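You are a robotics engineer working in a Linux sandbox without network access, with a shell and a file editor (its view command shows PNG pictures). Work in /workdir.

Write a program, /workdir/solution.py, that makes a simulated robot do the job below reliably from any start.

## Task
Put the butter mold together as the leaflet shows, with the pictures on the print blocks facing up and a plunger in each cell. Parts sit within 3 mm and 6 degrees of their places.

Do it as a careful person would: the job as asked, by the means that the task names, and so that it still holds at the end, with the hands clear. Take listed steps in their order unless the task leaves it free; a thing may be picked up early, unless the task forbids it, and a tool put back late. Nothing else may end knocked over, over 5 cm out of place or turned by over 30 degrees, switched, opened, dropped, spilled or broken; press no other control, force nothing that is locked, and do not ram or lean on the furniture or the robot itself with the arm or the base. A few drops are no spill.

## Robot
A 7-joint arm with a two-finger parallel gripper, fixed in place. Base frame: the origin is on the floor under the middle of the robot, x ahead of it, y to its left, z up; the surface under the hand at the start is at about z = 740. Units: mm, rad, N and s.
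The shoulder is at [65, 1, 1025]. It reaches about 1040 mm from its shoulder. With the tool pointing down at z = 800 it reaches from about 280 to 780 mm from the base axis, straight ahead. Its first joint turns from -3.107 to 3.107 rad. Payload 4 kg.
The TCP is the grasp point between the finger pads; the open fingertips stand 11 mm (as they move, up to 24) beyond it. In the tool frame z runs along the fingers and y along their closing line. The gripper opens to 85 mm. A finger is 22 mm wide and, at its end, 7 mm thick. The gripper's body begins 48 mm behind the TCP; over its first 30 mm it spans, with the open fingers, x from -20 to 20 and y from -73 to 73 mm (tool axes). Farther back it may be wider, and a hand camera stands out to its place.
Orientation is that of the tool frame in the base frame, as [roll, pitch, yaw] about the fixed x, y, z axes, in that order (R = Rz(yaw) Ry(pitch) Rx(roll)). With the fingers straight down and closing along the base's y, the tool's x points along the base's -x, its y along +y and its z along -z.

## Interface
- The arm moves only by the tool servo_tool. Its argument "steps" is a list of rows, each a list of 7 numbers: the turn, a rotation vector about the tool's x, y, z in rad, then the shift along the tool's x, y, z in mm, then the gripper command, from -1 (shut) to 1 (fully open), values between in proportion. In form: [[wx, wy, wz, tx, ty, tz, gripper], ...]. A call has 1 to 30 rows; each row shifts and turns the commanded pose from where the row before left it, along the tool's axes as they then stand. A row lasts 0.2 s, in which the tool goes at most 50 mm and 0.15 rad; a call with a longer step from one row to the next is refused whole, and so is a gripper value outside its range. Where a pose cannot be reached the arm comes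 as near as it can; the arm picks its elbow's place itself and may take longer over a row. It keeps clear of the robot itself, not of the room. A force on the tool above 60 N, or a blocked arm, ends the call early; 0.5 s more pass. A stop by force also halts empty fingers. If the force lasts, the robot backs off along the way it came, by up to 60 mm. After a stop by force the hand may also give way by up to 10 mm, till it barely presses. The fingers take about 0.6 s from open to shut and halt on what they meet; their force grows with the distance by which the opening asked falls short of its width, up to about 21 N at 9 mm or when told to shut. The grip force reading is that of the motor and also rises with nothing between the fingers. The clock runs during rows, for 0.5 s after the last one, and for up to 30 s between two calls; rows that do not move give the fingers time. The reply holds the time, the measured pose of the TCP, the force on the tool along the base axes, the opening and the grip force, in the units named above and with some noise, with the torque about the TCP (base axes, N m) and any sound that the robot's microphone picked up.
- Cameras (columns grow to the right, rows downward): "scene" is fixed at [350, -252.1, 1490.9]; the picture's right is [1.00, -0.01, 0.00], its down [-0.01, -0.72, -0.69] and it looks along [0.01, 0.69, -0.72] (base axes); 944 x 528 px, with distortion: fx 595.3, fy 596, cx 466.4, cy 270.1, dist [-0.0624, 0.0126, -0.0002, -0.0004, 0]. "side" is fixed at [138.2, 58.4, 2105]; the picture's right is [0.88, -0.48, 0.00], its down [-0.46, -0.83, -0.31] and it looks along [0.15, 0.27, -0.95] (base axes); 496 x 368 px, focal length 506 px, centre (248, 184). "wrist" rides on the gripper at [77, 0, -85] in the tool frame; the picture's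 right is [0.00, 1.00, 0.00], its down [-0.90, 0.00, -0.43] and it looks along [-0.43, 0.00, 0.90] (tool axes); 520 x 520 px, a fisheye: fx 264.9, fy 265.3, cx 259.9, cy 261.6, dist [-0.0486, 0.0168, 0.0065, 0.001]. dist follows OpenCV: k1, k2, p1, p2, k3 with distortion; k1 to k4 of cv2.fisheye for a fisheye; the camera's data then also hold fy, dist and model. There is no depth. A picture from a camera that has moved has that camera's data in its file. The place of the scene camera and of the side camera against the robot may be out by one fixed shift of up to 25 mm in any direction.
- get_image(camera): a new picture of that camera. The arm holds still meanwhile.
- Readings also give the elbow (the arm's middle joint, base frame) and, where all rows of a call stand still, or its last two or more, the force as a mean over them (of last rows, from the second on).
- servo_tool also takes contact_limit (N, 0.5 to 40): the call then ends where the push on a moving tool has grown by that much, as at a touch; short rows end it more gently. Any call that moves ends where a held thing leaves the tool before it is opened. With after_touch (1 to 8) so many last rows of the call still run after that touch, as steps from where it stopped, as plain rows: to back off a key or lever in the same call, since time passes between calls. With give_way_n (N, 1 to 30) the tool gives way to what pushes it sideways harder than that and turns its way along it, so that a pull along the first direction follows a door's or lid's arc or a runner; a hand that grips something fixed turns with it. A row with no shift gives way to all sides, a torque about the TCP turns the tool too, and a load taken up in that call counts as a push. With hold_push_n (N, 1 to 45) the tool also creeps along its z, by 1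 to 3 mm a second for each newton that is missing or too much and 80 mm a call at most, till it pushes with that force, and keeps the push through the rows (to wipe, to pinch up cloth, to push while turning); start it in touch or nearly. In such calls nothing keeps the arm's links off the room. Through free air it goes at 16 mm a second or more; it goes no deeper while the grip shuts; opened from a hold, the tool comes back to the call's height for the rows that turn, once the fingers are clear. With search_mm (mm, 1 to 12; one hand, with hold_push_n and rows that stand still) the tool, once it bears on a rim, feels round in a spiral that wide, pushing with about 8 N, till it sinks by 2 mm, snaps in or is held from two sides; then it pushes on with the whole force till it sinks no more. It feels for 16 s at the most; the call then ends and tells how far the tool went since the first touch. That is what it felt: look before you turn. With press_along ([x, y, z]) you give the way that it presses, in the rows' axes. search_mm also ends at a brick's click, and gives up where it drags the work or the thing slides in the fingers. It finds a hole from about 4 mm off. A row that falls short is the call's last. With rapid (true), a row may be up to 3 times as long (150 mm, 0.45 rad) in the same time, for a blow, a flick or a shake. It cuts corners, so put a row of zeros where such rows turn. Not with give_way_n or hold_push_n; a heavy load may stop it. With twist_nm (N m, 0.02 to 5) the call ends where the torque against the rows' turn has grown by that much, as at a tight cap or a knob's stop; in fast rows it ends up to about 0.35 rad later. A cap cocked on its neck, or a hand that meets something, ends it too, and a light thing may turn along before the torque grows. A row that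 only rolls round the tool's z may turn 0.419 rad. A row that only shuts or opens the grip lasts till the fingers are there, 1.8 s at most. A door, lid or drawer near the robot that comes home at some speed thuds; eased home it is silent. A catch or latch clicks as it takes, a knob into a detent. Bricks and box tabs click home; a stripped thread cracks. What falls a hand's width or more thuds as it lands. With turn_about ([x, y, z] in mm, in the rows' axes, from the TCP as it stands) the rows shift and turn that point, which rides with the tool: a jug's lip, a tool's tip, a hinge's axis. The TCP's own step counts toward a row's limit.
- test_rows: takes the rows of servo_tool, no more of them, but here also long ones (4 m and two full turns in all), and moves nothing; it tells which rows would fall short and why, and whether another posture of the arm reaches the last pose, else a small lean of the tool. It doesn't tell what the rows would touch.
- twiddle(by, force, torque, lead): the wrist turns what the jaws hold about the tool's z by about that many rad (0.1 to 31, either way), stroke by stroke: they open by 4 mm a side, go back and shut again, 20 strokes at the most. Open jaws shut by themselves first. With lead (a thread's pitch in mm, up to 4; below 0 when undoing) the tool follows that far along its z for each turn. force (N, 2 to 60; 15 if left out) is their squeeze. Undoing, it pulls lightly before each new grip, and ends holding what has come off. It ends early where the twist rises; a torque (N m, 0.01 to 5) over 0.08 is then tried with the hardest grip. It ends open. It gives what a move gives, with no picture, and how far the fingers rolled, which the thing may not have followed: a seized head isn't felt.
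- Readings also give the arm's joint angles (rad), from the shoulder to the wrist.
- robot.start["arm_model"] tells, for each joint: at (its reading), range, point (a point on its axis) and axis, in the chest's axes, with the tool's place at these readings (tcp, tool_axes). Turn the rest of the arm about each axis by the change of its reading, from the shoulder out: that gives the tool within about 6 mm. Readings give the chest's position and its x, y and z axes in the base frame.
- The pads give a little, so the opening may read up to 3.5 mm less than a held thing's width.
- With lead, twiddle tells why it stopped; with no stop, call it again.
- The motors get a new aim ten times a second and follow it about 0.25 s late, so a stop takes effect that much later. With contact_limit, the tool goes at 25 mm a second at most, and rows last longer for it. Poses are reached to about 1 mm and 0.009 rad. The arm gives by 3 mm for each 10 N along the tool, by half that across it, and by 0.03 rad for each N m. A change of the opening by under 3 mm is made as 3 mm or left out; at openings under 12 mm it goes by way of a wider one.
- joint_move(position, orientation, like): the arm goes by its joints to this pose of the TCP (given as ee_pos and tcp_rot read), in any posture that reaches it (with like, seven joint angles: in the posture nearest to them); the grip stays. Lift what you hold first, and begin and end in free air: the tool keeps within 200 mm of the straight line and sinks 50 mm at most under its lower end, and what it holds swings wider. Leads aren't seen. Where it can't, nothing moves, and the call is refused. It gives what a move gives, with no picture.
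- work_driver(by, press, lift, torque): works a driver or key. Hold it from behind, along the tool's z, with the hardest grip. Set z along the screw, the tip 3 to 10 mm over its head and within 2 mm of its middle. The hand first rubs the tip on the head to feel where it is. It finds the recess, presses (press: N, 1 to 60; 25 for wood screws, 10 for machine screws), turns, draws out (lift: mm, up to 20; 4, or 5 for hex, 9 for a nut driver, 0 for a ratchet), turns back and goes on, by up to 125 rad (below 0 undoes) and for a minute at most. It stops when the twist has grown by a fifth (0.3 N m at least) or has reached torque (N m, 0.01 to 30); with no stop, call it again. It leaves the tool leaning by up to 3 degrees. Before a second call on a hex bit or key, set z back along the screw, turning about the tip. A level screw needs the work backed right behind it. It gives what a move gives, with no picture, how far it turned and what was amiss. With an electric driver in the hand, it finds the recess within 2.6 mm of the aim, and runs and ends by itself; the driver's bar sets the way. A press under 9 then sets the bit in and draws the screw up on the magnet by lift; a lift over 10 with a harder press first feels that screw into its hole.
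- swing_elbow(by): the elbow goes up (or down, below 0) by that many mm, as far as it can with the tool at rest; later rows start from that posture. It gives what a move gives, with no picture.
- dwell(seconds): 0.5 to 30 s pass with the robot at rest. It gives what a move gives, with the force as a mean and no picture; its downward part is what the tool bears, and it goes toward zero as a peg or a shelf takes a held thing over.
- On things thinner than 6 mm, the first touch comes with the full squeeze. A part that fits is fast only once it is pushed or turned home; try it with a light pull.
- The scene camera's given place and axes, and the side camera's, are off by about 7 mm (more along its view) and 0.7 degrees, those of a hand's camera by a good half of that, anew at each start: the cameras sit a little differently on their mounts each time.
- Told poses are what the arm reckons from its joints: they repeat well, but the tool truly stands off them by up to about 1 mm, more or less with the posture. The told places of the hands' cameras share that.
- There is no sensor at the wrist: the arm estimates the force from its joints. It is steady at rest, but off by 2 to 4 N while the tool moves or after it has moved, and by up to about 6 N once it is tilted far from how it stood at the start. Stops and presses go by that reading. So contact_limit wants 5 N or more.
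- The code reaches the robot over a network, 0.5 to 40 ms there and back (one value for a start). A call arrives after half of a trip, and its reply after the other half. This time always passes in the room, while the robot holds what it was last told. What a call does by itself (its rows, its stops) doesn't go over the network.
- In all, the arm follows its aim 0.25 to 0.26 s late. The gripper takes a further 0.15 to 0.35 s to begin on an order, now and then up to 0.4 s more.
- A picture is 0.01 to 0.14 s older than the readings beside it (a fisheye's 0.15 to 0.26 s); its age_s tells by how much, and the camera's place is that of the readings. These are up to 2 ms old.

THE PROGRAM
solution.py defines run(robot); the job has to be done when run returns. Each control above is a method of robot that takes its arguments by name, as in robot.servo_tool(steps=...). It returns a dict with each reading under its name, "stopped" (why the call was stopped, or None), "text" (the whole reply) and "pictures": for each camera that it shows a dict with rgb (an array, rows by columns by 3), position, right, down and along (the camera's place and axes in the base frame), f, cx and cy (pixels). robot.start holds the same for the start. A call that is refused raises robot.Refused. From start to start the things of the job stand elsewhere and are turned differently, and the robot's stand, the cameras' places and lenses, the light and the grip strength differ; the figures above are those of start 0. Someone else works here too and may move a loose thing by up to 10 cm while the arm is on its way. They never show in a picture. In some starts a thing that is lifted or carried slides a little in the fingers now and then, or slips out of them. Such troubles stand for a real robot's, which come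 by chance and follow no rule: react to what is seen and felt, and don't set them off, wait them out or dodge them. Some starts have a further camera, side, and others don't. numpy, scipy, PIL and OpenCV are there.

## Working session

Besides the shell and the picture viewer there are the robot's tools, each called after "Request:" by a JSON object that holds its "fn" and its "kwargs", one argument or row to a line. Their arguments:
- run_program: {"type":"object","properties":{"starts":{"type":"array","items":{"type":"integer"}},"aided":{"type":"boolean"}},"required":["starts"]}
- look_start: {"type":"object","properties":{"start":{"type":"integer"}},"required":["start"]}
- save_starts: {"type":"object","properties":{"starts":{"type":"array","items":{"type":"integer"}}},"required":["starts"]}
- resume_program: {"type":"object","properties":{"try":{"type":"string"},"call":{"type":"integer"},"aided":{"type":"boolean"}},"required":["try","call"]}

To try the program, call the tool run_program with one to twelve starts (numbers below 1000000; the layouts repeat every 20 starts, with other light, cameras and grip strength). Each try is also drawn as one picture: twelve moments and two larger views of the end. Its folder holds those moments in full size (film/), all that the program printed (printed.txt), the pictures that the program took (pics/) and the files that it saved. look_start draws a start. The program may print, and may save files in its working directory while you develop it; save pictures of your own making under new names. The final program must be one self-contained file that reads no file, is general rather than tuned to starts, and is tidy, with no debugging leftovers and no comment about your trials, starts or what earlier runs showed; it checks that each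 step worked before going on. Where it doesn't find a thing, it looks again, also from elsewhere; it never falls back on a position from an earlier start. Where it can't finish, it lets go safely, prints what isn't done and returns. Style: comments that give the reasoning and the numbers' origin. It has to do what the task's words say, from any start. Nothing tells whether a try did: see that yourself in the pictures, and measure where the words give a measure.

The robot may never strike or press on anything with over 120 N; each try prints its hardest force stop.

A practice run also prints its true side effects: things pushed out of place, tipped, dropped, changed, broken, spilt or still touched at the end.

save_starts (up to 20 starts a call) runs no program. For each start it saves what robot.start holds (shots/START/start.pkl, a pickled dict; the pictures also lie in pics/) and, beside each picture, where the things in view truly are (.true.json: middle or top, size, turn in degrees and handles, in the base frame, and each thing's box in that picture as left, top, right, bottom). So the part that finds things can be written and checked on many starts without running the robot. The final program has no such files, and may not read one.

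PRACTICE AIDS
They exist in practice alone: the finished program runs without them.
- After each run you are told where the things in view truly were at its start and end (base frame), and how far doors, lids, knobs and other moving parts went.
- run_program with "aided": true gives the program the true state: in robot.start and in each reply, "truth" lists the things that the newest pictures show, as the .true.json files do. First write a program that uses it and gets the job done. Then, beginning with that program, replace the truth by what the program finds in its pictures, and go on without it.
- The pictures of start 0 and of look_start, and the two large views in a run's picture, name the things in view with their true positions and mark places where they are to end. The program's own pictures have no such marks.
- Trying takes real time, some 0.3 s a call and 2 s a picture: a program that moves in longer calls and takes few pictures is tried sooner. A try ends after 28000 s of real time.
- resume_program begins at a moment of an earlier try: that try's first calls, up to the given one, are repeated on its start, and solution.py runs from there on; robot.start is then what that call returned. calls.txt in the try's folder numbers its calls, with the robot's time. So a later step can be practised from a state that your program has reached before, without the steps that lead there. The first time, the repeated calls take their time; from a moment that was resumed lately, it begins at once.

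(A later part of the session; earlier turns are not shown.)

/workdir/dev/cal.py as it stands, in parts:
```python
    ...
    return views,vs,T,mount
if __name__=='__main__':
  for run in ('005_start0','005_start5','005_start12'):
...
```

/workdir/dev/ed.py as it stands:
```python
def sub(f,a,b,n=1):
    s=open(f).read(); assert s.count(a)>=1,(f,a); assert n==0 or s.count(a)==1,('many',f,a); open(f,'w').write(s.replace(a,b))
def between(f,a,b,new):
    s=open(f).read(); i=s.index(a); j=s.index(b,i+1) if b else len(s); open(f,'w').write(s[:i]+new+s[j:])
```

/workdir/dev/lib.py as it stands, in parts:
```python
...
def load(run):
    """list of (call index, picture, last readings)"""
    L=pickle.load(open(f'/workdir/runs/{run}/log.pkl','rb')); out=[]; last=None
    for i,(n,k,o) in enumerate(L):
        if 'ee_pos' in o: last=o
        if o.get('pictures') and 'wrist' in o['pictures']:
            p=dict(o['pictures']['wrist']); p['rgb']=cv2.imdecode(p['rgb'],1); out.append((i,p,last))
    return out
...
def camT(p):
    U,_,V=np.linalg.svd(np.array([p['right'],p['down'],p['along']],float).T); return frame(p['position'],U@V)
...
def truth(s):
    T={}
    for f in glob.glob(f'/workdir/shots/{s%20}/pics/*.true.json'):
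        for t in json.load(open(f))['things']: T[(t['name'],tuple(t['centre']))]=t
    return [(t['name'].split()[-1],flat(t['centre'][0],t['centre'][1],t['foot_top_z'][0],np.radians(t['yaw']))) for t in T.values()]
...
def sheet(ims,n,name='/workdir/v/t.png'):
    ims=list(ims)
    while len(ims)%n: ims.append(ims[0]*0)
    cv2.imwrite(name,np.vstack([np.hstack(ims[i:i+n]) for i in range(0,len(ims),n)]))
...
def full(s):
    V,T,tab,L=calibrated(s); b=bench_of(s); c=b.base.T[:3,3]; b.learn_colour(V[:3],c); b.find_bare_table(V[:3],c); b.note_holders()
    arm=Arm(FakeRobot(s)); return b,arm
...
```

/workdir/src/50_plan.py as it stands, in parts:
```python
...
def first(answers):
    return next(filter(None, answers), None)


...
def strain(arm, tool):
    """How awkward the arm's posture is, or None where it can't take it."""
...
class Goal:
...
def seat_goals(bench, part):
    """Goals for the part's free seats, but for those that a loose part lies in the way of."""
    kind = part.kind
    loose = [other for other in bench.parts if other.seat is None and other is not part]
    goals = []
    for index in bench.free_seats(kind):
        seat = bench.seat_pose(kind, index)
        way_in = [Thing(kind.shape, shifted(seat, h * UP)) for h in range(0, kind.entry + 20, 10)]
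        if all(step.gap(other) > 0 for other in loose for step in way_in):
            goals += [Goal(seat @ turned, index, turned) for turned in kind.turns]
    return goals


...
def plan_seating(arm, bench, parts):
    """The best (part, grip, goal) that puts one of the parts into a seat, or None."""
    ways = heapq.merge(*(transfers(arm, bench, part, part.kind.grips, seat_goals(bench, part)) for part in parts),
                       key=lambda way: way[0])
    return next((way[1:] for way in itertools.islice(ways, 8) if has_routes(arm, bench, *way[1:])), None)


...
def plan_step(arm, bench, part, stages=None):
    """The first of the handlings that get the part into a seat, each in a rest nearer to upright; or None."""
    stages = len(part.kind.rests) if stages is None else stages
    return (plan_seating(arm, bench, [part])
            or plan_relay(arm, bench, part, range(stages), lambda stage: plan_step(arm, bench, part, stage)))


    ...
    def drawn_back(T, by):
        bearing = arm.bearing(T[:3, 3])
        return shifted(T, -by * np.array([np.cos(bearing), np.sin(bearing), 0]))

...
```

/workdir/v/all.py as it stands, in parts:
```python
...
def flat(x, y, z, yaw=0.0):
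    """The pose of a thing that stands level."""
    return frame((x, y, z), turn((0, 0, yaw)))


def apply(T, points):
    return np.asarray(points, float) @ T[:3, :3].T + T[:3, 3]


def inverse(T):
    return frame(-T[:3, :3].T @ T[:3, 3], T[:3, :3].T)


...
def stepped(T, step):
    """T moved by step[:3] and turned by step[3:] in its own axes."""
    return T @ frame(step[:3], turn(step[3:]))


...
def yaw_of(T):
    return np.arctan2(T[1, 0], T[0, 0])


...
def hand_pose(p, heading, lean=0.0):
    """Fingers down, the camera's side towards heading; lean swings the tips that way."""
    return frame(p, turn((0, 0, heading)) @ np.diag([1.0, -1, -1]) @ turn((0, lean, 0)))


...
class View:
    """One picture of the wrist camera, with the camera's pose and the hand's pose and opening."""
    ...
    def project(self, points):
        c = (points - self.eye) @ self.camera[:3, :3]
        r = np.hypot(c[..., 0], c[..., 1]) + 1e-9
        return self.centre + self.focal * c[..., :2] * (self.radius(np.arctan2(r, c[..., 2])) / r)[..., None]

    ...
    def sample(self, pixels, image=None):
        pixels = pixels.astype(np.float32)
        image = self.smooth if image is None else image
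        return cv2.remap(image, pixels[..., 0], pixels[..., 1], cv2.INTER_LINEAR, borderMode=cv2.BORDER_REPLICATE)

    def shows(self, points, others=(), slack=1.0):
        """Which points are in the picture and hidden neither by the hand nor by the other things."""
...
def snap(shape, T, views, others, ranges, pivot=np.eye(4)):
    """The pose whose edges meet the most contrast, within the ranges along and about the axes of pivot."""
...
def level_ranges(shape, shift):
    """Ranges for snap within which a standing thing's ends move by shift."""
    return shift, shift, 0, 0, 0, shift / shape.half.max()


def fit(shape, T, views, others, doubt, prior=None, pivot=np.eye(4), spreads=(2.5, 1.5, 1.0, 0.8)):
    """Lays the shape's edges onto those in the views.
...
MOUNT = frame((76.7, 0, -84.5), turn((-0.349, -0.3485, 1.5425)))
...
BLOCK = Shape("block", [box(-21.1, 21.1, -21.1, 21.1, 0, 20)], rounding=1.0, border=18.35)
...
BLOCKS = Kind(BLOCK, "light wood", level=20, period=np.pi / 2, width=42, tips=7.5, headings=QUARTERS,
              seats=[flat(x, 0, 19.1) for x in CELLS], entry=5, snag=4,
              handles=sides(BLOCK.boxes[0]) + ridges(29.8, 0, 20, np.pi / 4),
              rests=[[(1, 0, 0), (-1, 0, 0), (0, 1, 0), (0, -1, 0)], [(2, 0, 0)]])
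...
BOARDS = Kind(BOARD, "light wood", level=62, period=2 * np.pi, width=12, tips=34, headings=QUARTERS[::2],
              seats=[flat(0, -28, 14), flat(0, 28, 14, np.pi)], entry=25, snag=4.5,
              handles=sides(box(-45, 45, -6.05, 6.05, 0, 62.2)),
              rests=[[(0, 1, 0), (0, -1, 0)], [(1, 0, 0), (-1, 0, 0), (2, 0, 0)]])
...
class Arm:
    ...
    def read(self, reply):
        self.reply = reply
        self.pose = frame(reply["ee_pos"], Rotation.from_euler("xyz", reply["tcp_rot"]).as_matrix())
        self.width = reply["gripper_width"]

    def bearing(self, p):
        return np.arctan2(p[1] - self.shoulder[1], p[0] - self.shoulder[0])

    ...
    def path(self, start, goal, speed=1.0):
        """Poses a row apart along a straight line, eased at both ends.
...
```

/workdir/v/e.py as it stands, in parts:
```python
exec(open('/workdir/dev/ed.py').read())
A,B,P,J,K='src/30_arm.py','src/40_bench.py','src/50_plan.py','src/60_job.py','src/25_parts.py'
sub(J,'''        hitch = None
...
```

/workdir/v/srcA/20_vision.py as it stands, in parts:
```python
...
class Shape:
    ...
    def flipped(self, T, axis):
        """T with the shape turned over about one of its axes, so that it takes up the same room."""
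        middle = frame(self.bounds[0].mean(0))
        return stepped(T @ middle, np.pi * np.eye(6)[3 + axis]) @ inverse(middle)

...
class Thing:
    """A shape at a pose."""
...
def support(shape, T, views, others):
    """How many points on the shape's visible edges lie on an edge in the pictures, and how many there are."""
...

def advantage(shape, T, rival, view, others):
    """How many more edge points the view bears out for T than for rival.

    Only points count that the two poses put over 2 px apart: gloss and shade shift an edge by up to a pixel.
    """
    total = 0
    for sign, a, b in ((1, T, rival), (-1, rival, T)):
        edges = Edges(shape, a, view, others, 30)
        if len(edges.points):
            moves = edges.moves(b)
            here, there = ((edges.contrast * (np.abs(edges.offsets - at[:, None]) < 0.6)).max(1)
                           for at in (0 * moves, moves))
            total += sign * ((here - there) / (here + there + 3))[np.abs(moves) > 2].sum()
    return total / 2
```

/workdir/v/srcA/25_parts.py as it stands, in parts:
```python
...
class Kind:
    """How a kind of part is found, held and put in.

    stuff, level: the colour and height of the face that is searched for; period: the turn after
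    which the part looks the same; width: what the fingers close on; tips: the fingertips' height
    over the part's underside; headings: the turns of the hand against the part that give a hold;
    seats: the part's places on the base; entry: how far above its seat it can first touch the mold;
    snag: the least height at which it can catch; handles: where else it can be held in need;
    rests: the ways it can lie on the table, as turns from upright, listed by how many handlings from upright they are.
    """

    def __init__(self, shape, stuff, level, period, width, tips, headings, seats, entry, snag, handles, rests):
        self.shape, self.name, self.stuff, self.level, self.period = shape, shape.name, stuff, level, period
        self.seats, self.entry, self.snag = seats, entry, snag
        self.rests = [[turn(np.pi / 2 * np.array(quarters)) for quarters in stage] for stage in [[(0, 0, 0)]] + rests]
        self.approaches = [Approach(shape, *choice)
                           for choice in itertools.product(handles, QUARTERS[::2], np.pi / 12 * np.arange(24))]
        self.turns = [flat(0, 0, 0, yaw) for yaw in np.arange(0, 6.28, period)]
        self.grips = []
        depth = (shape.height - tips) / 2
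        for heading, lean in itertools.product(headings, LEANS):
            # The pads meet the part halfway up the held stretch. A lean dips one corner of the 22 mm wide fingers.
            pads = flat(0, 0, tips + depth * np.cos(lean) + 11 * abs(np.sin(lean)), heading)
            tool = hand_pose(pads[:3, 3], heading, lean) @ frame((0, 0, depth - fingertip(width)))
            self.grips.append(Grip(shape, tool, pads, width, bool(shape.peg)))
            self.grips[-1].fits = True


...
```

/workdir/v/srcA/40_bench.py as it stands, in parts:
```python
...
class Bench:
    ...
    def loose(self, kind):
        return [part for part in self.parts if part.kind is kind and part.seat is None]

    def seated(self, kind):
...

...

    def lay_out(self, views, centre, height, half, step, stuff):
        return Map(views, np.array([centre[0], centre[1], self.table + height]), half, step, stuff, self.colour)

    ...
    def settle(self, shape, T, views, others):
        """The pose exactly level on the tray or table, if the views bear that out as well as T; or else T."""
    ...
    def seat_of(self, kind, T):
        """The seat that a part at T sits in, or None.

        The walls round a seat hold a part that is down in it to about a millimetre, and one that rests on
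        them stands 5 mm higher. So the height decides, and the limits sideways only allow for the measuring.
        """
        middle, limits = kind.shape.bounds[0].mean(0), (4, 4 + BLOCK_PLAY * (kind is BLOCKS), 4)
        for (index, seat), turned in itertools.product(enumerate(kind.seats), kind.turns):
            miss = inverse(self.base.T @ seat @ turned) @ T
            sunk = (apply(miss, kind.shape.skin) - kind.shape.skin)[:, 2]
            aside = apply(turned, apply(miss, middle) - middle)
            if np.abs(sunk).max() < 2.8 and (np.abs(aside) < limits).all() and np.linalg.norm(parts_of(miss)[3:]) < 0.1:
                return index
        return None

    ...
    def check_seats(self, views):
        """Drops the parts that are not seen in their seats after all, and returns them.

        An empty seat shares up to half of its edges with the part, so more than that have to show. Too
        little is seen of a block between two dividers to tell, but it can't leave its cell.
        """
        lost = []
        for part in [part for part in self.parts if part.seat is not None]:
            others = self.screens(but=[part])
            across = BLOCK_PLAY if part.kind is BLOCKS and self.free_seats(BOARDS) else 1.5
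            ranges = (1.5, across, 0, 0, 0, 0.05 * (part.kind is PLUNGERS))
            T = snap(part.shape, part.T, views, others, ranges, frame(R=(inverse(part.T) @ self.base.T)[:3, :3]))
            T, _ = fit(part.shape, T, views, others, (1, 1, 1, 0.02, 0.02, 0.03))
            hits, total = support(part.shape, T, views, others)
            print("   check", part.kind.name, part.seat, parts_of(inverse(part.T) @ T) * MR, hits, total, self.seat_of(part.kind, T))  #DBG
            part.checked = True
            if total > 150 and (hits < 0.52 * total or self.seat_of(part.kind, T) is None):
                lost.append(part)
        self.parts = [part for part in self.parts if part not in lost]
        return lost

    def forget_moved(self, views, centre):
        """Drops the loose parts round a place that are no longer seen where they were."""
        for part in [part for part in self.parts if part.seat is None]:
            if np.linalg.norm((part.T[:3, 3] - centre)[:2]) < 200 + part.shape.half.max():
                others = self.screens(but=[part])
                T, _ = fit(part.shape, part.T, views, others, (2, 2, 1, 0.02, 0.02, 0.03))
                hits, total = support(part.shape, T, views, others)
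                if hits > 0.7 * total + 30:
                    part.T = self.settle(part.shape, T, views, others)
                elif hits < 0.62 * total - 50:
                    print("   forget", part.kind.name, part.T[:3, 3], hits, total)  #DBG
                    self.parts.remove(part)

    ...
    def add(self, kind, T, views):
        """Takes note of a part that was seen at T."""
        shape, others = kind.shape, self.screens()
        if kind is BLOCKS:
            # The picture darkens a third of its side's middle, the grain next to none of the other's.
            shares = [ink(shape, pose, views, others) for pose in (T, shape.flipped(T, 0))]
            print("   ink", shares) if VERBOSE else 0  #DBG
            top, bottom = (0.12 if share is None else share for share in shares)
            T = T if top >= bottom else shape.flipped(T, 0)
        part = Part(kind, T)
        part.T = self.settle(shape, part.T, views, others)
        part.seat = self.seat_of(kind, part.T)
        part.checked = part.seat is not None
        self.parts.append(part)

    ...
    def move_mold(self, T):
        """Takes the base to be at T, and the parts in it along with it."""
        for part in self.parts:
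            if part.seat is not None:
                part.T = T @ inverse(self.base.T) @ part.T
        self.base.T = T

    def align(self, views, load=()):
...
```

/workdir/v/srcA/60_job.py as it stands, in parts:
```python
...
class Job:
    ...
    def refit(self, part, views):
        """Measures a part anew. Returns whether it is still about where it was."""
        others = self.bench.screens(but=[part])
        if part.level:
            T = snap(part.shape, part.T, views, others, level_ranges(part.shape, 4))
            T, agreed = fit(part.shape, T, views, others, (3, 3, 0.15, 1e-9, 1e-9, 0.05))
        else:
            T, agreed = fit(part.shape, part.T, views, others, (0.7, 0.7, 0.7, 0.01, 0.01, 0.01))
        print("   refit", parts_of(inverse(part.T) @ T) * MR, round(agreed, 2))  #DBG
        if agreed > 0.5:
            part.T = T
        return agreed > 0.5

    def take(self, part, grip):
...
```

```bash
cd /workdir; cat dev/final.py dev/build.sh dev/lib.py dev/ed.py; cat dev/t_plan.py | head -80; ls dev; python3 - <<'EOF'
import json,glob,math
for s in range(20):
    d=json.load(open(f'/workdir/shots/{s}/pics/000_scene.true.json'))['things']
    b=[t for t in d if 'base' in t['name']][0]
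    bear=math.degrees(math.atan2(b['centre'][1],b['centre'][0]))
    print(s, b['centre'], 'yaw',b['yaw'],'+y vs bearing', round((b['yaw']+90-bear+180)%360-180), 'blocks', [(round((t['yaw']-b['yaw']+180)%360-180), t['tilt']) for t in d if 'block' in t['name']])
EOF
```

```text
"""src without the debugging lines -> solution.py"""
import glob, re, py_compile
text = "".join(open(f).read() for f in sorted(glob.glob("/workdir/src/*.py")))
text = "".join(l for l in text.splitlines(True) if "#DBG" not in l)
text = re.sub(r"\n{4,}", "\n\n\n", text)
open("/workdir/solution.py", "w").write(text)
py_compile.compile("/workdir/solution.py", doraise=True)
lines = text.splitlines()
print(len(lines), "lines;", sum(len(l) > 120 for l in lines), "over 120; longest", max(map(len, lines)))
#!/bin/sh
cd /workdir && cat src/*.py dev/footer.py > solution.py && python3 -m py_compile solution.py
import glob,pickle,sys,os
_src=''.join(open(f).read() for f in sorted(glob.glob('/workdir/src/*.py')))
exec(compile(_src,'/workdir/v/all.py','exec'))
open('/workdir/v/all.py','w').write(_src)
np.set_printoptions(precision=2,suppress=True,linewidth=200,legacy="1.25")
def load(run):
    """list of (call index, picture, last readings)"""
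    L=pickle.load(open(f'/workdir/runs/{run}/log.pkl','rb')); out=[]; last=None
    for i,(n,k,o) in enumerate(L):
        if 'ee_pos' in o: last=o
        if o.get('pictures') and 'wrist' in o['pictures']:
            p=dict(o['pictures']['wrist']); p['rgb']=cv2.imdecode(p['rgb'],1); out.append((i,p,last))
    return out
def toolT(r): return frame(r['ee_pos'],Rotation.from_euler('xyz',r['tcp_rot']).as_matrix())
def camT(p):
    U,_,V=np.linalg.svd(np.array([p['right'],p['down'],p['along']],float).T); return frame(p['position'],U@V)
import json
def truth(s):
    T={}
    for f in glob.glob(f'/workdir/shots/{s%20}/pics/*.true.json'):
        for t in json.load(open(f))['things']: T[(t['name'],tuple(t['centre']))]=t
    return [(t['name'].split()[-1],flat(t['centre'][0],t['centre'][1],t['foot_top_z'][0],np.radians(t['yaw']))) for t in T.values()]
def draw(view,items,others=(),k=3,crop=None):
    im=cv2.resize(view.rgb[:,:,::-1],None,fx=k,fy=k,interpolation=cv2.INTER_CUBIC); P=[]
    for i,(sh,T) in enumerate(items):
        e=Edges(sh,T,view,list(others)+[x for j,x in enumerate(items) if j!=i],3)
        for p,c in zip(e.pixels,e.crowded):
            cv2.circle(im,tuple(np.rint(((p+.5)*k-.5)*16).astype(int)),16,(255,255,0) if c else (255,0,255),-1,cv2.LINE_AA,4); P.append(p)
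    if crop and P:
        c=(np.min(P,0)+np.max(P,0))/2*k; im=cv2.getRectSubPix(im,(crop,crop),tuple(np.rint(c)))
    return im
def sheet(ims,n,name='/workdir/v/t.png'):
    ims=list(ims)
    while len(ims)%n: ims.append(ims[0]*0)
    cv2.imwrite(name,np.vstack([np.hstack(ims[i:i+n]) for i in range(0,len(ims),n)]))
S={s.name:s for s in (BASE,BOARD,DIVIDER,BLOCK,CLAMP,PLUNGER)}
def survey(s):
    return [os.path.basename(d) for d in glob.glob(f'/workdir/runs/00[67]_start{s}')][0]
def calibrated(s):
    T,mount,tab,L=pickle.load(open(f'/workdir/v/cal{s%2}.pkl','rb'))[s]
    return [View(p,toolT(r)@mount,toolT(r),r['gripper_width']) for i,p,r in load(survey(s))],T,tab,L
def bench_of(s):
    d=pickle.load(open(f'/workdir/v/bench{s%2}.pkl','rb'))[s]; K={k.name:k for k in STEPS}
    b=Bench(d['table']); b.base=Thing(BASE,d['base']); b.leaflet=Thing(SHEET,d['leaflet'])
    b.trays=[Thing(tray_shape(*z),T) for T,z in d['trays']]; b.parts=[Part(K[n],T) for n,T in d['parts']]
    return b
class FakeRobot:
    def __init__(s,k): s.start=pickle.load(open(f'/workdir/shots/{k}/start.pkl','rb'))
def draw(view,items,others=(),k=3,crop=None):
    im=cv2.resize(view.rgb[:,:,::-1],None,fx=k,fy=k,interpolation=cv2.INTER_CUBIC); P=[]
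    for i,(sh,T) in enumerate(items):
        e=Edges(sh,T,view,list(others)+[Thing(*x) for j,x in enumerate(items) if j!=i],3)
        for p,c in zip(e.pixels,e.crowded):
            cv2.circle(im,tuple(np.rint(((p+.5)*k-.5)*16).astype(int)),16,(255,255,0) if c else (255,0,255),-1,cv2.LINE_AA,4); P.append(p)
    if crop and P:
        c=(np.min(P,0)+np.max(P,0))/2*k; im=cv2.getRectSubPix(im,(crop,crop),tuple(np.rint(c)))
    return im
def views_of(run,mount):
    return {i:View(p,toolT(r)@mount,toolT(r),r['gripper_width']) for i,p,r in load(run)}
KINDS={k.name:k for k in STEPS}
def cases_of(run): return pickle.load(open(f'/workdir/v/cases_{run}.pkl','rb'))
def bench_from(c):
    b=Bench(c['table']); b.colour=c['colour']; b.base=Thing(BASE,c['base']); b.leaflet=Thing(SHEET,c['leaflet'])
    b.trays=[Thing(tray_shape(*z),T) for T,z in c['trays']]
    for n,T,seat in c['parts']:
        p=Part(KINDS[n],T); p.seat=seat; b.parts.append(p)
    return b
RUNS011=['011_start%d'%s for s in (0,1,3,4,6,8,9,10)]
MR=np.array([1,1,1,1000,1000,1000])
def full(s):
    V,T,tab,L=calibrated(s); b=bench_of(s); c=b.base.T[:3,3]; b.learn_colour(V[:3],c); b.find_bare_table(V[:3],c); b.note_holders()
    arm=Arm(FakeRobot(s)); return b,arm
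def cases_of(run): return pickle.load(open(f'/workdir/runs/{run}/cases.pkl','rb'))
def bench_from(c):
    b=Bench(c['table']); b.colour=c['colour']; b.base=Thing(BASE,c['base']); b.leaflet=Thing(SHEET,c['leaflet'])
    b.trays=[Thing(tray_shape(*z),T) for T,z in c['trays']]; b.holders=[Thing(BOARD_HOLDER if k else DIVIDER_HOLDER,T) for k,T in c['holders']]; b.not_bare=cKDTree(c['not_bare'])
    for n,T,seat in c['parts']:
        p=Part(KINDS[n],T); p.seat=seat; b.parts.append(p)
    return b
RUNS015=['015_start%d'%s for s in (20,21,23,24,28,29)]
def state_of(run,i=-1):
    c=pickle.load(open(f'/workdir/runs/{run}/states.pkl','rb'))[i]; b=bench_from(c); b.failures=c['failures']
    arm=Arm(FakeRobot(int(run.split('start')[1])%20)); arm.aim=arm.pose=c['aim']; return b,arm,c
def case(name):
    c=pickle.load(open(f'/workdir/v/cases/{name}.pkl','rb'))
    return bench_from(c),[View(dict(p,rgb=cv2.imdecode(p['rgb'],1)),toolT(r)@c['mount'],toolT(r),r['gripper_width']) for p,r in c['pics']],c
def sub(f,a,b,n=1):
    s=open(f).read(); assert s.count(a)>=1,(f,a); assert n==0 or s.count(a)==1,('many',f,a); open(f,'w').write(s.replace(a,b))
def between(f,a,b,new):
    s=open(f).read(); i=s.index(a); j=s.index(b,i+1) if b else len(s); open(f,'w').write(s[:i]+new+s[j:])
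import sys
exec(open('/workdir/dev/lib.py').read().replace('/workdir/src/',sys.argv[1]))
import time
for run in sorted(glob.glob('/workdir/runs/0[34]*/states.pkl'))[int(sys.argv[2])::2]:
    name=run.split('/')[-2]; S_=pickle.load(open(run,'rb'))
    if not os.path.exists(run.replace('states.pkl','dbg.txt')): continue
    calls=[int(l.split('call')[1].split()[0]) for l in open(run.replace('states.pkl','dbg.txt')) if l.startswith('board to None') and 'width 62' in l]
    for i,c in enumerate(S_):
        if c['what']!='advance' or c['call']+1 not in calls[:1]: continue
        b,arm,c=state_of(name,i)
        fl=[p for p in b.loose(BOARDS) if abs(p.T[2,1])>0.5]
        if not fl: continue
        p=fl[0]; t=time.time(); plan=plan_step(arm,b,p)
        if plan:
            g=plan[2]; n=g.T[:2,1]*292; free=[int(b.floors_under((g.T[:2,3]+u*n)[None,None])[0]>0) for u in (-.9,-.5,.5,.9)]
            print(name,i,'goal',np.rint(g.T[:3,3]),'cost %.2f'%g.cost,'free',free,'lean %.2f'%np.arccos(-(g.T@plan[1].tool)[2,2]),'%.0f s'%(time.time()-t),flush=True)
        else: print(name,i,'no plan',flush=True)
aims.py
all_hull.sh
brief.py
build.sh
cal.py
calls.py
clampstat.py
collect.py
drift.py
ed.py
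ends.py
ev.py
exp1.py
exp2.py
exp_drop.py
exp_end.py
exp_grid.py
exp_rub.py
exp_tilt.py
exp_unfold.py
final.py
footer.py
g.py
grab.py
grab_all.py
joints.py
lib.py
mid.py
pics.py
plot.py
replay.py
shape.py
t2.py
t_board.py
t_board2.py
t_check.py
t_check2.py
t_fallen.py
t_hull.py
t_onmold.py
t_plan.py
t_reg.py
t_route.py
t_topple.py
t_topple2.py
t_wire.py
0 [281.0, 454.0, 752.0] yaw 1.0 +y vs bearing 33 blocks [(-43, 0), (-43, 0), (-43, 0), (117, 0)]
1 [437.0, 477.0, 752.0] yaw -51.0 +y vs bearing -9 blocks [(6, 0), (6, 0), (6, 0), (119, 0)]
2 [458.0, 417.0, 752.0] yaw -48.0 +y vs bearing 0 blocks [(1, 0), (1, 0), (1, 0), (-52, 0)]
3 [490.0, 313.0, 752.0] yaw 23.0 +y vs bearing 80 blocks [(-68, 0), (-68, 0), (-68, 0), (-68, 0)]
4 [561.0, -32.0, 752.0] yaw -90.0 +y vs bearing 3 blocks [(0, 0), (0, 0), (0, 0), (-64, 0)]
5 [523.0, -68.0, 752.0] yaw 83.0 +y vs bearing -180 blocks [(-173, 0), (-173, 0), (-173, 0), (79, 0)]
6 [471.0, 332.0, 752.0] yaw 63.0 +y vs bearing 118 blocks [(-111, 0), (-111, 0), (-111, 0), (4, 0)]
7 [434.0, 386.0, 752.0] yaw -143.0 +y vs bearing -95 blocks [(98, 0), (98, 0), (98, 0), (-61, 0)]
8 [272.0, 481.0, 752.0] yaw 45.0 +y vs bearing 74 blocks [(-91, 0), (-91, 0), (-91, 0), (-180, 0)]
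9 [348.0, 454.0, 752.0] yaw 133.0 +y vs bearing 170 blocks [(-179, 0), (-179, 0), (-179, 0), (-118, 0)]
10 [475.0, 68.0, 752.0] yaw -92.0 +y vs bearing -10 blocks [(2, 0), (2, 0), (2, 0), (144, 0)]
11 [477.0, 308.0, 752.0] yaw -16.0 +y vs bearing 41 blocks [(-29, 0), (-29, 0), (-29, 0), (142, 0)]
12 [482.0, -177.0, 752.0] yaw -176.0 +y vs bearing -66 blocks [(88, 0), (88, 0), (88, 0), (88, 0)]
13 [381.0, 434.0, 752.0] yaw -45.0 +y vs bearing -4 blocks [(0, 0), (0, 0), (0, 0), (-128, 0)]
14 [322.0, 442.0, 752.0] yaw -141.0 +y vs bearing -105 blocks [(99, 0), (99, 0), (99, 0), (45, 0)]
15 [478.0, 79.0, 752.0] yaw -132.0 +y vs bearing -51 blocks [(44, 0), (44, 0), (44, 0), (64, 0)]
16 [399.0, 449.0, 752.0] yaw -130.0 +y vs bearing -88 blocks [(93, 0), (93, 0), (93, 0), (93, 0)]
17 [427.0, 473.0, 752.0] yaw 148.0 +y vs bearing -170 blocks [(167, 0), (167, 0), (167, 0), (179, 0)]
18 [425.0, 324.0, 752.0] yaw -86.0 +y vs bearing -33 blocks [(38, 0), (38, 0), (38, 0), (104, 0)]
19 [398.0, 333.0, 752.0] yaw -124.0 +y vs bearing -74 blocks [(74, 0), (74, 0), (74, 0), (37, 0)]
```

```bash
cd /workdir; export OMP_NUM_THREADS=1 OPENBLAS_NUM_THREADS=1; cat > dev/t_ear0.py <<'EOF'
exec(open('/workdir/dev/lib.py').read())
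def pics(run):
    out={}
    for f in sorted(glob.glob(f'/workdir/runs/{run}/pics/*_wrist.png')):
        p=json.load(open(f[:-3]+'json')); p['rgb']=cv2.imread(f)[:,:,::-1].copy()
        C=camT(p); out[int(os.path.basename(f).split('_')[0])]=View(p,C,C@inverse(MOUNT),70)
    return out
if __name__=='__main__':
    ims=[]
    for s in (120,121,123,125,126,134):
        V=pics(f'055_start{s}')
        blocks=[T for n,T in truth(s) if n=='block']
        best=[]
        for i,v in V.items():
            if i>75: continue
            for T in blocks:
                top=apply(T,(0,0,20))
                if v.shows(top[None])[0]: best.append((np.linalg.norm(v.eye-top),i,T))
        best.sort(key=lambda b:b[0])
        for d,i,T in (best[0],best[len(best)//2]):
            v=V[i]
            T=snap(BLOCK,T,[v],[],level_ranges(BLOCK,8)); T,a=fit(BLOCK,T,[v],[],(3,3,3,.02,.02,.05))
            xs,ys=np.meshgrid(np.arange(-22,22,.2),np.arange(22,-22,-.2))
            im=v.sample(v.project(apply(T,np.stack([xs,ys,20+0*xs],-1).reshape(-1,3)).reshape(xs.shape+(3,))))[:,:,::-1].astype(np.uint8).copy()
            cv2.putText(im,'%d %d %.0f'%(s,i,d),(3,12),0,.4,(255,255,255)); ims.append(im)
    sheet(ims,6)
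EOF
python3 dev/t_ear0.py
```

```text
(no output)
```

View /workdir/v/t.png

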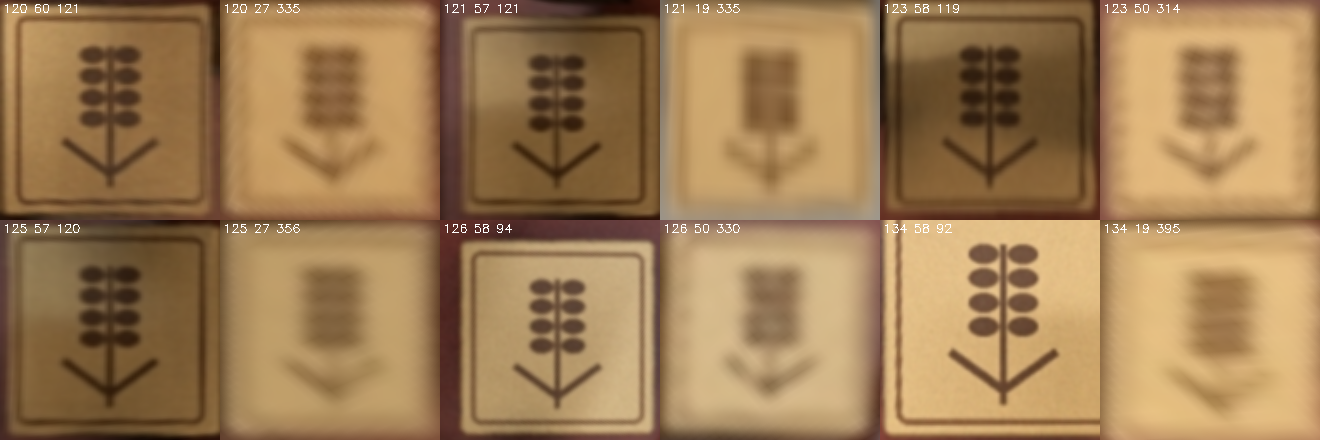

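```bash
cd /workdir; export OMP_NUM_THREADS=1 OPENBLAS_NUM_THREADS=1; diff -rq src bak/src11 && echo "src == bak/src11"; python3 - <<'EOF'
exec(open('/workdir/dev/ed.py').read())
sub('src/20_vision.py','''def advantage(shape, T, rival, view, others):''','''def ear_contrast(shape, T, views, others):
    """How much darker the top is where the printed ear has its grains, towards y, than on both sides of that.

    The grains fill a strip 12 mm wide from the middle to 13 mm out. Comparing with both sides discounts shadows.
    """
    strips = apply(T, [(aside + x, y, shape.height + 0.2) for aside in (0, -11.5, 11.5)
                       for x in np.linspace(-3, 3, 5) for y in range(4, 12)])
    contrasts = []
    for view in views:
        sight = view.eye - strips.mean(0)
        if sight @ T[:3, 2] > 0.3 * np.linalg.norm(sight) and view.shows(strips, others).all():
            grains, *bare = view.sample(view.project(strips)[None]).reshape(3, -1).mean(1)
            contrasts.append(1 - grains / min(bare))
    return np.mean(contrasts or 0)


def as_printed(shape, T, views, others):
    """T, or else the quarter turn of it that clearly has the printed ear pointing along its y."""
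    poses = [stepped(T, (0, 0, 0, 0, 0, k * np.pi / 2)) for k in (1, 2, 3) if shape.border]
    return max([T] + poses, key=lambda pose: ear_contrast(shape, pose, views, others) + 0.05 * (pose is T))


def advantage(shape, T, rival, view, others):''')
EOF
cat > dev/t_ear1.py <<'EOF'
exec(open('/workdir/dev/t_ear0.py').read().split("if __name__")[0])
rows=[]
for run in sorted(glob.glob('/workdir/runs/05[35]_start*'))[int(sys.argv[1])::2]:
    run=os.path.basename(run); s=int(run.split('start')[1])
    V=pics(run); blocks=[T for n,T in truth(s) if n=='block']
    others=[Thing(S[n],T) for n,T in truth(s) if n in('plunger','clamp')]
    for i,v in V.items():
        if i>57: continue
        for T in blocks:
            top=apply(T,(0,0,20))
            if not v.shows(top[None],others)[0]: continue
            T=snap(BLOCK,T,[v],others,level_ranges(BLOCK,7)); T,a=fit(BLOCK,T,[v],others,(3,3,1,.02,.02,.05))
            if a<0.6: continue
            c=[ear_contrast(BLOCK,stepped(T,(0,0,0,0,0,k*np.pi/2)),[v],others) for k in range(4)]
            rows.append([s,i,np.linalg.norm(v.eye-top)]+c)
rows=np.array(rows); np.save(f'/workdir/v/ear{sys.argv[1]}.npy',rows)
EOF
python3 dev/t_ear1.py 0 & python3 dev/t_ear1.py 1; wait; python3 - <<'EOF'
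import numpy as np
np.set_printoptions(precision=2,suppress=True,linewidth=200)
r=np.vstack([np.load(f'/workdir/v/ear{k}.npy') for k in (0,1)])
for lo,hi in ((0,200),(200,300),(300,400),(400,500),(500,900)):
    q=r[(r[:,2]>=lo)&(r[:,2]<hi)]; vis=q[:,3]!=0
    m=q[vis,3]-q[vis,4:].max(1)
    print(lo,hi,len(q),'hidden',(~vis).sum(),'right',np.quantile(q[vis,3],[0,.02,.5,1]),'wrong max',np.quantile(q[:,4:].max(1),[.5,.98,1]),'margin',np.quantile(m,[0,.02,.5]))
print(r[(r[:,3]!=0)&(r[:,3]-r[:,4:].max(1)<0.05)][:20])
print(r[(r[:,3]==0)&(r[:,4:].max(1)>0.05)][:20])
EOF
```

```text
src == bak/src11
0 200 47 hidden 8 right [0.24 0.29 0.37 0.43] wrong max [0.11 0.22 0.22] margin [0.08 0.13 0.24]
200 300 168 hidden 2 right [0.29 0.31 0.36 0.42] wrong max [0.13 0.15 0.16] margin [0.19 0.21 0.23]
300 400 345 hidden 14 right [-1.41  0.32  0.36  0.43] wrong max [0.13 0.16 0.18] margin [-1.56  0.19  0.23]
400 500 156 hidden 6 right [-0.62  0.28  0.35  0.41] wrong max [0.14 0.16 0.17] margin [-0.63  0.15  0.21]
500 900 204 hidden 8 right [-1.66 -1.11  0.29  0.4 ] wrong max [0.12 0.17 0.2 ] margin [-1.66 -1.12  0.17]
[[110.     5.   556.61  -0.05  -0.03   0.09   0.19]
 [116.    10.   617.51  -1.66   0.    -1.36  -0.06]
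 [116.    10.   617.17  -1.35   0.    -1.32   0.01]
 [116.    10.   624.73  -1.35   0.01  -1.27   0.08]
 [116.    22.   389.83  -1.41   0.    -1.64   0.03]
 [116.    33.   627.22  -0.01  -0.13  -0.23  -0.04]
 [116.    38.   611.74  -1.1    0.    -1.18  -0.1 ]
 [120.    30.   385.03   0.02   0.     0.     0.  ]
 [126.    14.   373.48   0.03   0.     0.     0.  ]
 [126.    30.   372.89  -1.41   0.    -1.3    0.15]
 [134.     0.   514.17   0.15  -0.04   0.13   0.06]
 [134.    22.   410.37  -0.62  -0.02  -0.68   0.01]
 [134.    27.   422.92  -0.44  -0.05  -0.57  -0.01]
 [134.    27.   429.23  -0.43   0.03  -0.53  -0.04]
 [113.    38.   632.03  -0.07   0.     0.     0.  ]
 [119.    33.   633.25   0.01   0.02   0.03   0.03]
 [119.    38.   610.55   0.06   0.02   0.02   0.02]
 [119.    38.   618.53  -0.02   0.02   0.03   0.06]
 [121.    10.   646.4   -1.22  -0.01  -1.28   0.01]
 [121.    38.   627.69  -0.48  -0.03  -0.42  -0.07]]
[[118.    27.   347.11   0.     0.     0.13   0.  ]
 [120.    56.   169.59   0.     0.02   0.1    0.  ]
 [124.    22.   296.43   0.     0.     0.16   0.  ]
 [124.    54.   155.06   0.     0.     0.13   0.04]
 [111.    27.   340.34   0.     0.03   0.14   0.  ]
 [111.    38.   616.91   0.     0.     0.08   0.  ]
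 [117.     0.   505.76   0.     0.     0.13   0.  ]
 [117.    56.   169.71   0.     0.03   0.08   0.  ]
 [119.     0.   604.07   0.     0.     0.14   0.  ]
 [119.    33.   651.64   0.     0.     0.09   0.  ]
 [121.    54.   169.2    0.     0.     0.08   0.07]
 [123.    33.   600.47   0.     0.     0.09   0.  ]
 [125.    54.   168.64   0.     0.     0.08   0.06]
 [138.    27.   348.48   0.     0.     0.14   0.  ]]
```

```bash
cd /workdir; export OMP_NUM_THREADS=1 OPENBLAS_NUM_THREADS=1; python3 - <<'EOF'
exec(open('/workdir/dev/ed.py').read())
between('src/20_vision.py','def as_printed(','def advantage(','''def as_printed(shape, T, views, others):
    """T, or else the quarter turn of it that clearly has the printed ear pointing along its y.

    The grains are a third darker than the wood; stalk and leaves darken their end by a fifth at most.
    """
    best, most = T, 0.21
    for k in range(4 if shape.border else 0):
        pose = stepped(T, (0, 0, 0, 0, 0, k * np.pi / 2)) if k else T
        contrast = ear_contrast(shape, pose, views, others)
        if contrast > most:
            best, most = pose, contrast
    return best


''')
sub('src/40_bench.py','''    def lay_out(self''','''    def turns(self, kind):
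        """The turns that a part may have in its seat.

        The leaflet has all the blocks' ears across the mold and pointing the same way. That is seen to
        before the first board goes in, for after that no finger gets at a block.
        """
        return kind.turns[:1] if kind is BLOCKS and not self.seated(BOARDS) else kind.turns

    def lay_out(self''')
sub('src/40_bench.py','itertools.product(enumerate(kind.seats), kind.turns)','itertools.product(enumerate(kind.seats), self.turns(kind))')
sub('src/40_bench.py','''            hits, total = support(part.shape, T, views, others)
            print("   check"''','''            T = as_printed(part.shape, T, views, others)
            hits, total = support(part.shape, T, views, others)
            print("   check"''')
sub('src/40_bench.py','''            T = T if top >= bottom else shape.flipped(T, 0)
''','''            T = as_printed(shape, T if top >= bottom else shape.flipped(T, 0), views, others)
''')
sub('src/40_bench.py','''                    part.T = self.settle(part.shape, T, views, others)
''','''                    part.T = self.settle(part.shape, as_printed(part.shape, T, views, others), views, others)
''')
sub('src/50_plan.py','for turned in kind.turns]','for turned in bench.turns(kind)]')
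sub('src/60_job.py','''        """Measures a part anew. Returns whether it is still about where it was."""''','''        """Measures a part anew. Returns whether it is still about where it was, and turned as it seemed to be."""''')
sub('src/60_job.py','''            part.T = T
        return agreed > 0.5
''','''            part.T = as_printed(part.shape, T, views, others)
        return part.T is T
''')
EOF
cat > dev/t_turns.py <<'EOF'
exec(open('/workdir/dev/lib.py').read())
import time
for s in range(int(sys.argv[1]),20,2):
    for sense in (0,1,2):
        b,arm=full(s)
        tb=[T for n,T in truth(s) if n=='block']
        for p in b.loose(BLOCKS):
            T=min(tb,key=lambda T:np.linalg.norm((T-p.T)[:3,3])); p.T=flat(*p.T[:3,3],yaw_of(T))
        if sense==2: b.turns=lambda kind: kind.turns
        else: b.base.T=stepped(b.base.T,(0,0,0,0,0,sense*np.pi))
        arm.aim=arm.pose=hand_pose(np.r_[b.base.T[:2,3]*0.8,1090],arm.bearing(b.base.T[:3,3]),0.35)
        log=[];t=time.time()
        while b.loose(BLOCKS) and len(log)<9:
            g=b.loose(BLOCKS)
            plan=plan_seating(arm,b,g) or first(plan_step(arm,b,p) for p in g)
            if not plan: log.append('NONE'); break
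            p,grip,goal=plan
            st=strain(arm,p.T@grip.tool)+strain(arm,goal.T@grip.tool)
            log.append(('R' if goal.seat is None else str(goal.seat))+':%.1f'%st)
            p.T,p.seat=goal.T,goal.seat
            arm.aim=arm.pose=grip.drawn_back(p.T)
        print(s,'free' if sense==2 else sense,' '.join(log),'%.0fs'%(time.time()-t),flush=True)
EOF
python3 dev/t_turns.py 0 > v/p0.txt 2>&1 & python3 dev/t_turns.py 1 > v/p1.txt 2>&1; wait; cat v/p0.txt v/p1.txt
```

```text
0 0 0:0.0 1:0.0 2:0.1 R:0.2 3:0.0 5s
0 1 0:0.0 1:0.0 2:0.1 R:0.2 3:0.0 4s
0 free 0:0.0 1:0.0 2:0.1 3:0.2 1s
2 0 3:0.0 2:0.0 0:0.5 R:0.0 1:0.0 5s
2 1 3:0.0 2:0.0 0:0.6 R:0.0 1:0.0 7s
2 free 3:0.0 2:0.0 1:0.4 R:0.0 0:0.0 6s
4 0 3:0.0 2:0.0 0:0.0 1:0.0 2s
4 1 0:0.0 3:0.0 2:0.0 1:0.0 2s
4 free 3:0.0 2:0.0 0:0.0 1:0.0 2s
6 0 3:0.0 2:0.0 1:0.0 0:0.2 2s
6 1 3:0.0 2:0.0 0:0.0 1:0.5 2s
6 free 0:0.0 1:0.0 2:0.0 3:0.2 2s
8 0 0:0.0 1:0.0 2:0.0 3:1.0 3s
8 1 0:0.0 1:0.0 3:0.0 2:0.2 2s
8 free 3:0.0 2:0.0 1:0.0 0:0.2 2s
10 0 3:0.0 2:0.0 0:0.2 1:0.7 3s
10 1 3:0.0 2:0.0 0:0.4 1:0.6 3s
10 free 3:0.0 2:0.0 0:0.2 1:0.6 5s
12 0 3:0.0 2:0.0 1:0.0 0:0.0 3s
12 1 3:0.0 2:0.0 1:0.0 0:0.0 3s
12 free 3:0.0 2:0.0 1:0.0 0:0.0 2s
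14 0 0:0.0 1:0.0 3:0.0 R:0.4 2:0.0 5s
14 1 0:0.0 1:0.0 2:0.0 R:0.4 3:0.0 4s
14 free 3:0.0 0:0.0 2:0.0 R:0.4 1:0.0 4s
16 0 0:0.0 1:0.0 3:0.0 2:0.2 1s
16 1 0:0.0 1:0.0 2:0.0 3:0.2 1s
16 free 0:0.0 1:0.0 2:0.0 3:0.2 1s
18 0 3:0.0 2:0.0 0:0.0 NONE 10s
18 1 3:0.0 2:0.0 1:0.0 NONE 11s
18 free 0:0.0 1:0.0 2:0.0 NONE 12s
1 0 3:0.0 2:0.0 0:0.0 1:0.3 2s
1 1 3:0.0 2:0.0 1:0.3 R:0.0 0:0.0 7s
1 free 3:0.0 2:0.0 0:0.0 1:0.3 2s
3 0 0:0.0 1:0.0 2:0.0 3:0.0 2s
3 1 0:0.0 1:0.0 2:0.0 3:0.0 2s
3 free 3:0.0 2:0.0 0:0.0 1:0.0 2s
5 0 3:0.0 2:0.0 1:0.0 R:1.3 0:0.1 21s
5 1 3:0.0 2:0.0 0:0.0 R:1.3 1:0.1 15s
5 free 0:0.0 1:0.0 3:0.0 R:1.3 2:0.1 15s
7 0 0:0.0 1:0.0 3:0.0 R:0.5 2:0.0 4s
7 1 0:0.0 1:0.0 2:0.0 R:0.5 3:0.4 5s
7 free 0:0.0 1:0.0 2:0.0 R:0.5 3:0.0 4s
9 0 3:0.0 2:0.0 1:0.0 R:0.5 0:0.0 4s
9 1 3:0.0 2:0.0 1:0.0 R:0.5 0:0.0 4s
9 free 0:0.0 1:0.0 2:0.0 3:0.5 2s
11 0 1:0.0 0:0.0 3:0.6 R:0.0 2:0.0 8s
11 1 0:0.0 3:0.0 R:0.0 2:0.0 R:0.5 1:0.0 11s
11 free 1:0.0 0:0.0 3:0.5 2:2.0 3s
13 0 3:0.0 2:0.0 0:0.0 1:0.8 2s
13 1 3:0.0 2:0.0 1:0.0 0:0.8 3s
13 free 3:0.0 2:0.0 0:0.0 1:0.8 3s
15 0 3:0.0 2:0.0 0:0.2 1:0.2 3s
15 1 3:0.0 2:0.0 0:0.2 R:0.2 1:0.0 6s
15 free 0:0.0 1:0.0 2:0.2 3:0.4 3s
17 0 3:0.0 2:0.0 0:0.3 1:0.4 3s
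17 1 3:0.0 2:0.0 0:0.0 1:0.4 2s
17 free 0:0.0 1:0.0 3:0.0 2:0.2 2s
19 0 3:0.0 2:0.0 1:0.0 R:0.0 0:0.0 6s
19 1 3:0.0 2:0.0 1:0.0 0:0.4 3s
19 free 3:0.0 2:0.0 1:0.0 0:0.0 2s
```

```bash
cd /workdir; python3 - <<'EOF'
exec(open('/workdir/dev/ed.py').read())
sub('src/60_job.py','''        if agreed > 0.5:
            part.T = as_printed(part.shape, T, views, others)
        return part.T is T
''','''        if agreed <= 0.5:
            return False
        part.T = as_printed(part.shape, T, views, others)
        return np.allclose(part.T, T)
''')
sub('src/25_parts.py','''which the part looks the same; width''','''which its shape is the same; width''')
EOF
python3 dev/final.py; diff bak/final_055.py solution.py
```

```text
2218 lines; 0 over 120; longest 120
470a471,500
> def ear_contrast(shape, T, views, others):
>     """How much darker the top is where the printed ear has its grains, towards y, than on both sides of that.
> 
>     The grains fill a strip 12 mm wide from the middle to 13 mm out. Comparing with both sides discounts shadows.
>     """
>     strips = apply(T, [(aside + x, y, shape.height + 0.2) for aside in (0, -11.5, 11.5)
>                        for x in np.linspace(-3, 3, 5) for y in range(4, 12)])
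>     contrasts = []
>     for view in views:
>         sight = view.eye - strips.mean(0)
>         if sight @ T[:3, 2] > 0.3 * np.linalg.norm(sight) and view.shows(strips, others).all():
>             grains, *bare = view.sample(view.project(strips)[None]).reshape(3, -1).mean(1)
>             contrasts.append(1 - grains / min(bare))
>     return np.mean(contrasts or 0)
> 
> 
> def as_printed(shape, T, views, others):
>     """T, or else the quarter turn of it that clearly has the printed ear pointing along its y.
> 
>     The grains are a third darker than the wood; stalk and leaves darken their end by a fifth at most.
>     """
>     best, most = T, 0.21
>     for k in range(4 if shape.border else 0):
>         pose = stepped(T, (0, 0, 0, 0, 0, k * np.pi / 2)) if k else T
>         contrast = ear_contrast(shape, pose, views, others)
>         if contrast > most:
>             best, most = pose, contrast
>     return best
> 
> 
871c901
<     which the part looks the same; width: what the fingers close on; tips: the fingertips' height
---
>     which its shape is the same; width: what the fingers close on; tips: the fingertips' height
1120a1151,1158
>     def turns(self, kind):
>         """The turns that a part may have in its seat.
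> 
>         The leaflet has all the blocks' ears across the mold and pointing the same way. That is seen to
>         before the first board goes in, for after that no finger gets at a block.
>         """
>         return kind.turns[:1] if kind is BLOCKS and not self.seated(BOARDS) else kind.turns
> 
1235c1273
<         for (index, seat), turned in itertools.product(enumerate(kind.seats), kind.turns):
---
>         for (index, seat), turned in itertools.product(enumerate(kind.seats), self.turns(kind)):
1263a1302
>             T = as_printed(part.shape, T, views, others)
1279c1318
<                     part.T = self.settle(part.shape, T, views, others)
---
>                     part.T = self.settle(part.shape, as_printed(part.shape, T, views, others), views, others)
1333c1372
<             T = T if top >= bottom else shape.flipped(T, 0)
---
>             T = as_printed(shape, T if top >= bottom else shape.flipped(T, 0), views, others)
1539c1578
<             goals += [Goal(seat @ turned, index, turned) for turned in kind.turns]
---
>             goals += [Goal(seat @ turned, index, turned) for turned in bench.turns(kind)]
1871c1910
<         """Measures a part anew. Returns whether it is still about where it was."""
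---
>         """Measures a part anew. Returns whether it is still about where it was, and turned as it seemed to be."""
1878,1880c1917,1920
<         if agreed > 0.5:
<             part.T = T
<         return agreed > 0.5
---
>         if agreed <= 0.5:
>             return False
>         part.T = as_printed(part.shape, T, views, others)
>         return np.allclose(part.T, T)
```

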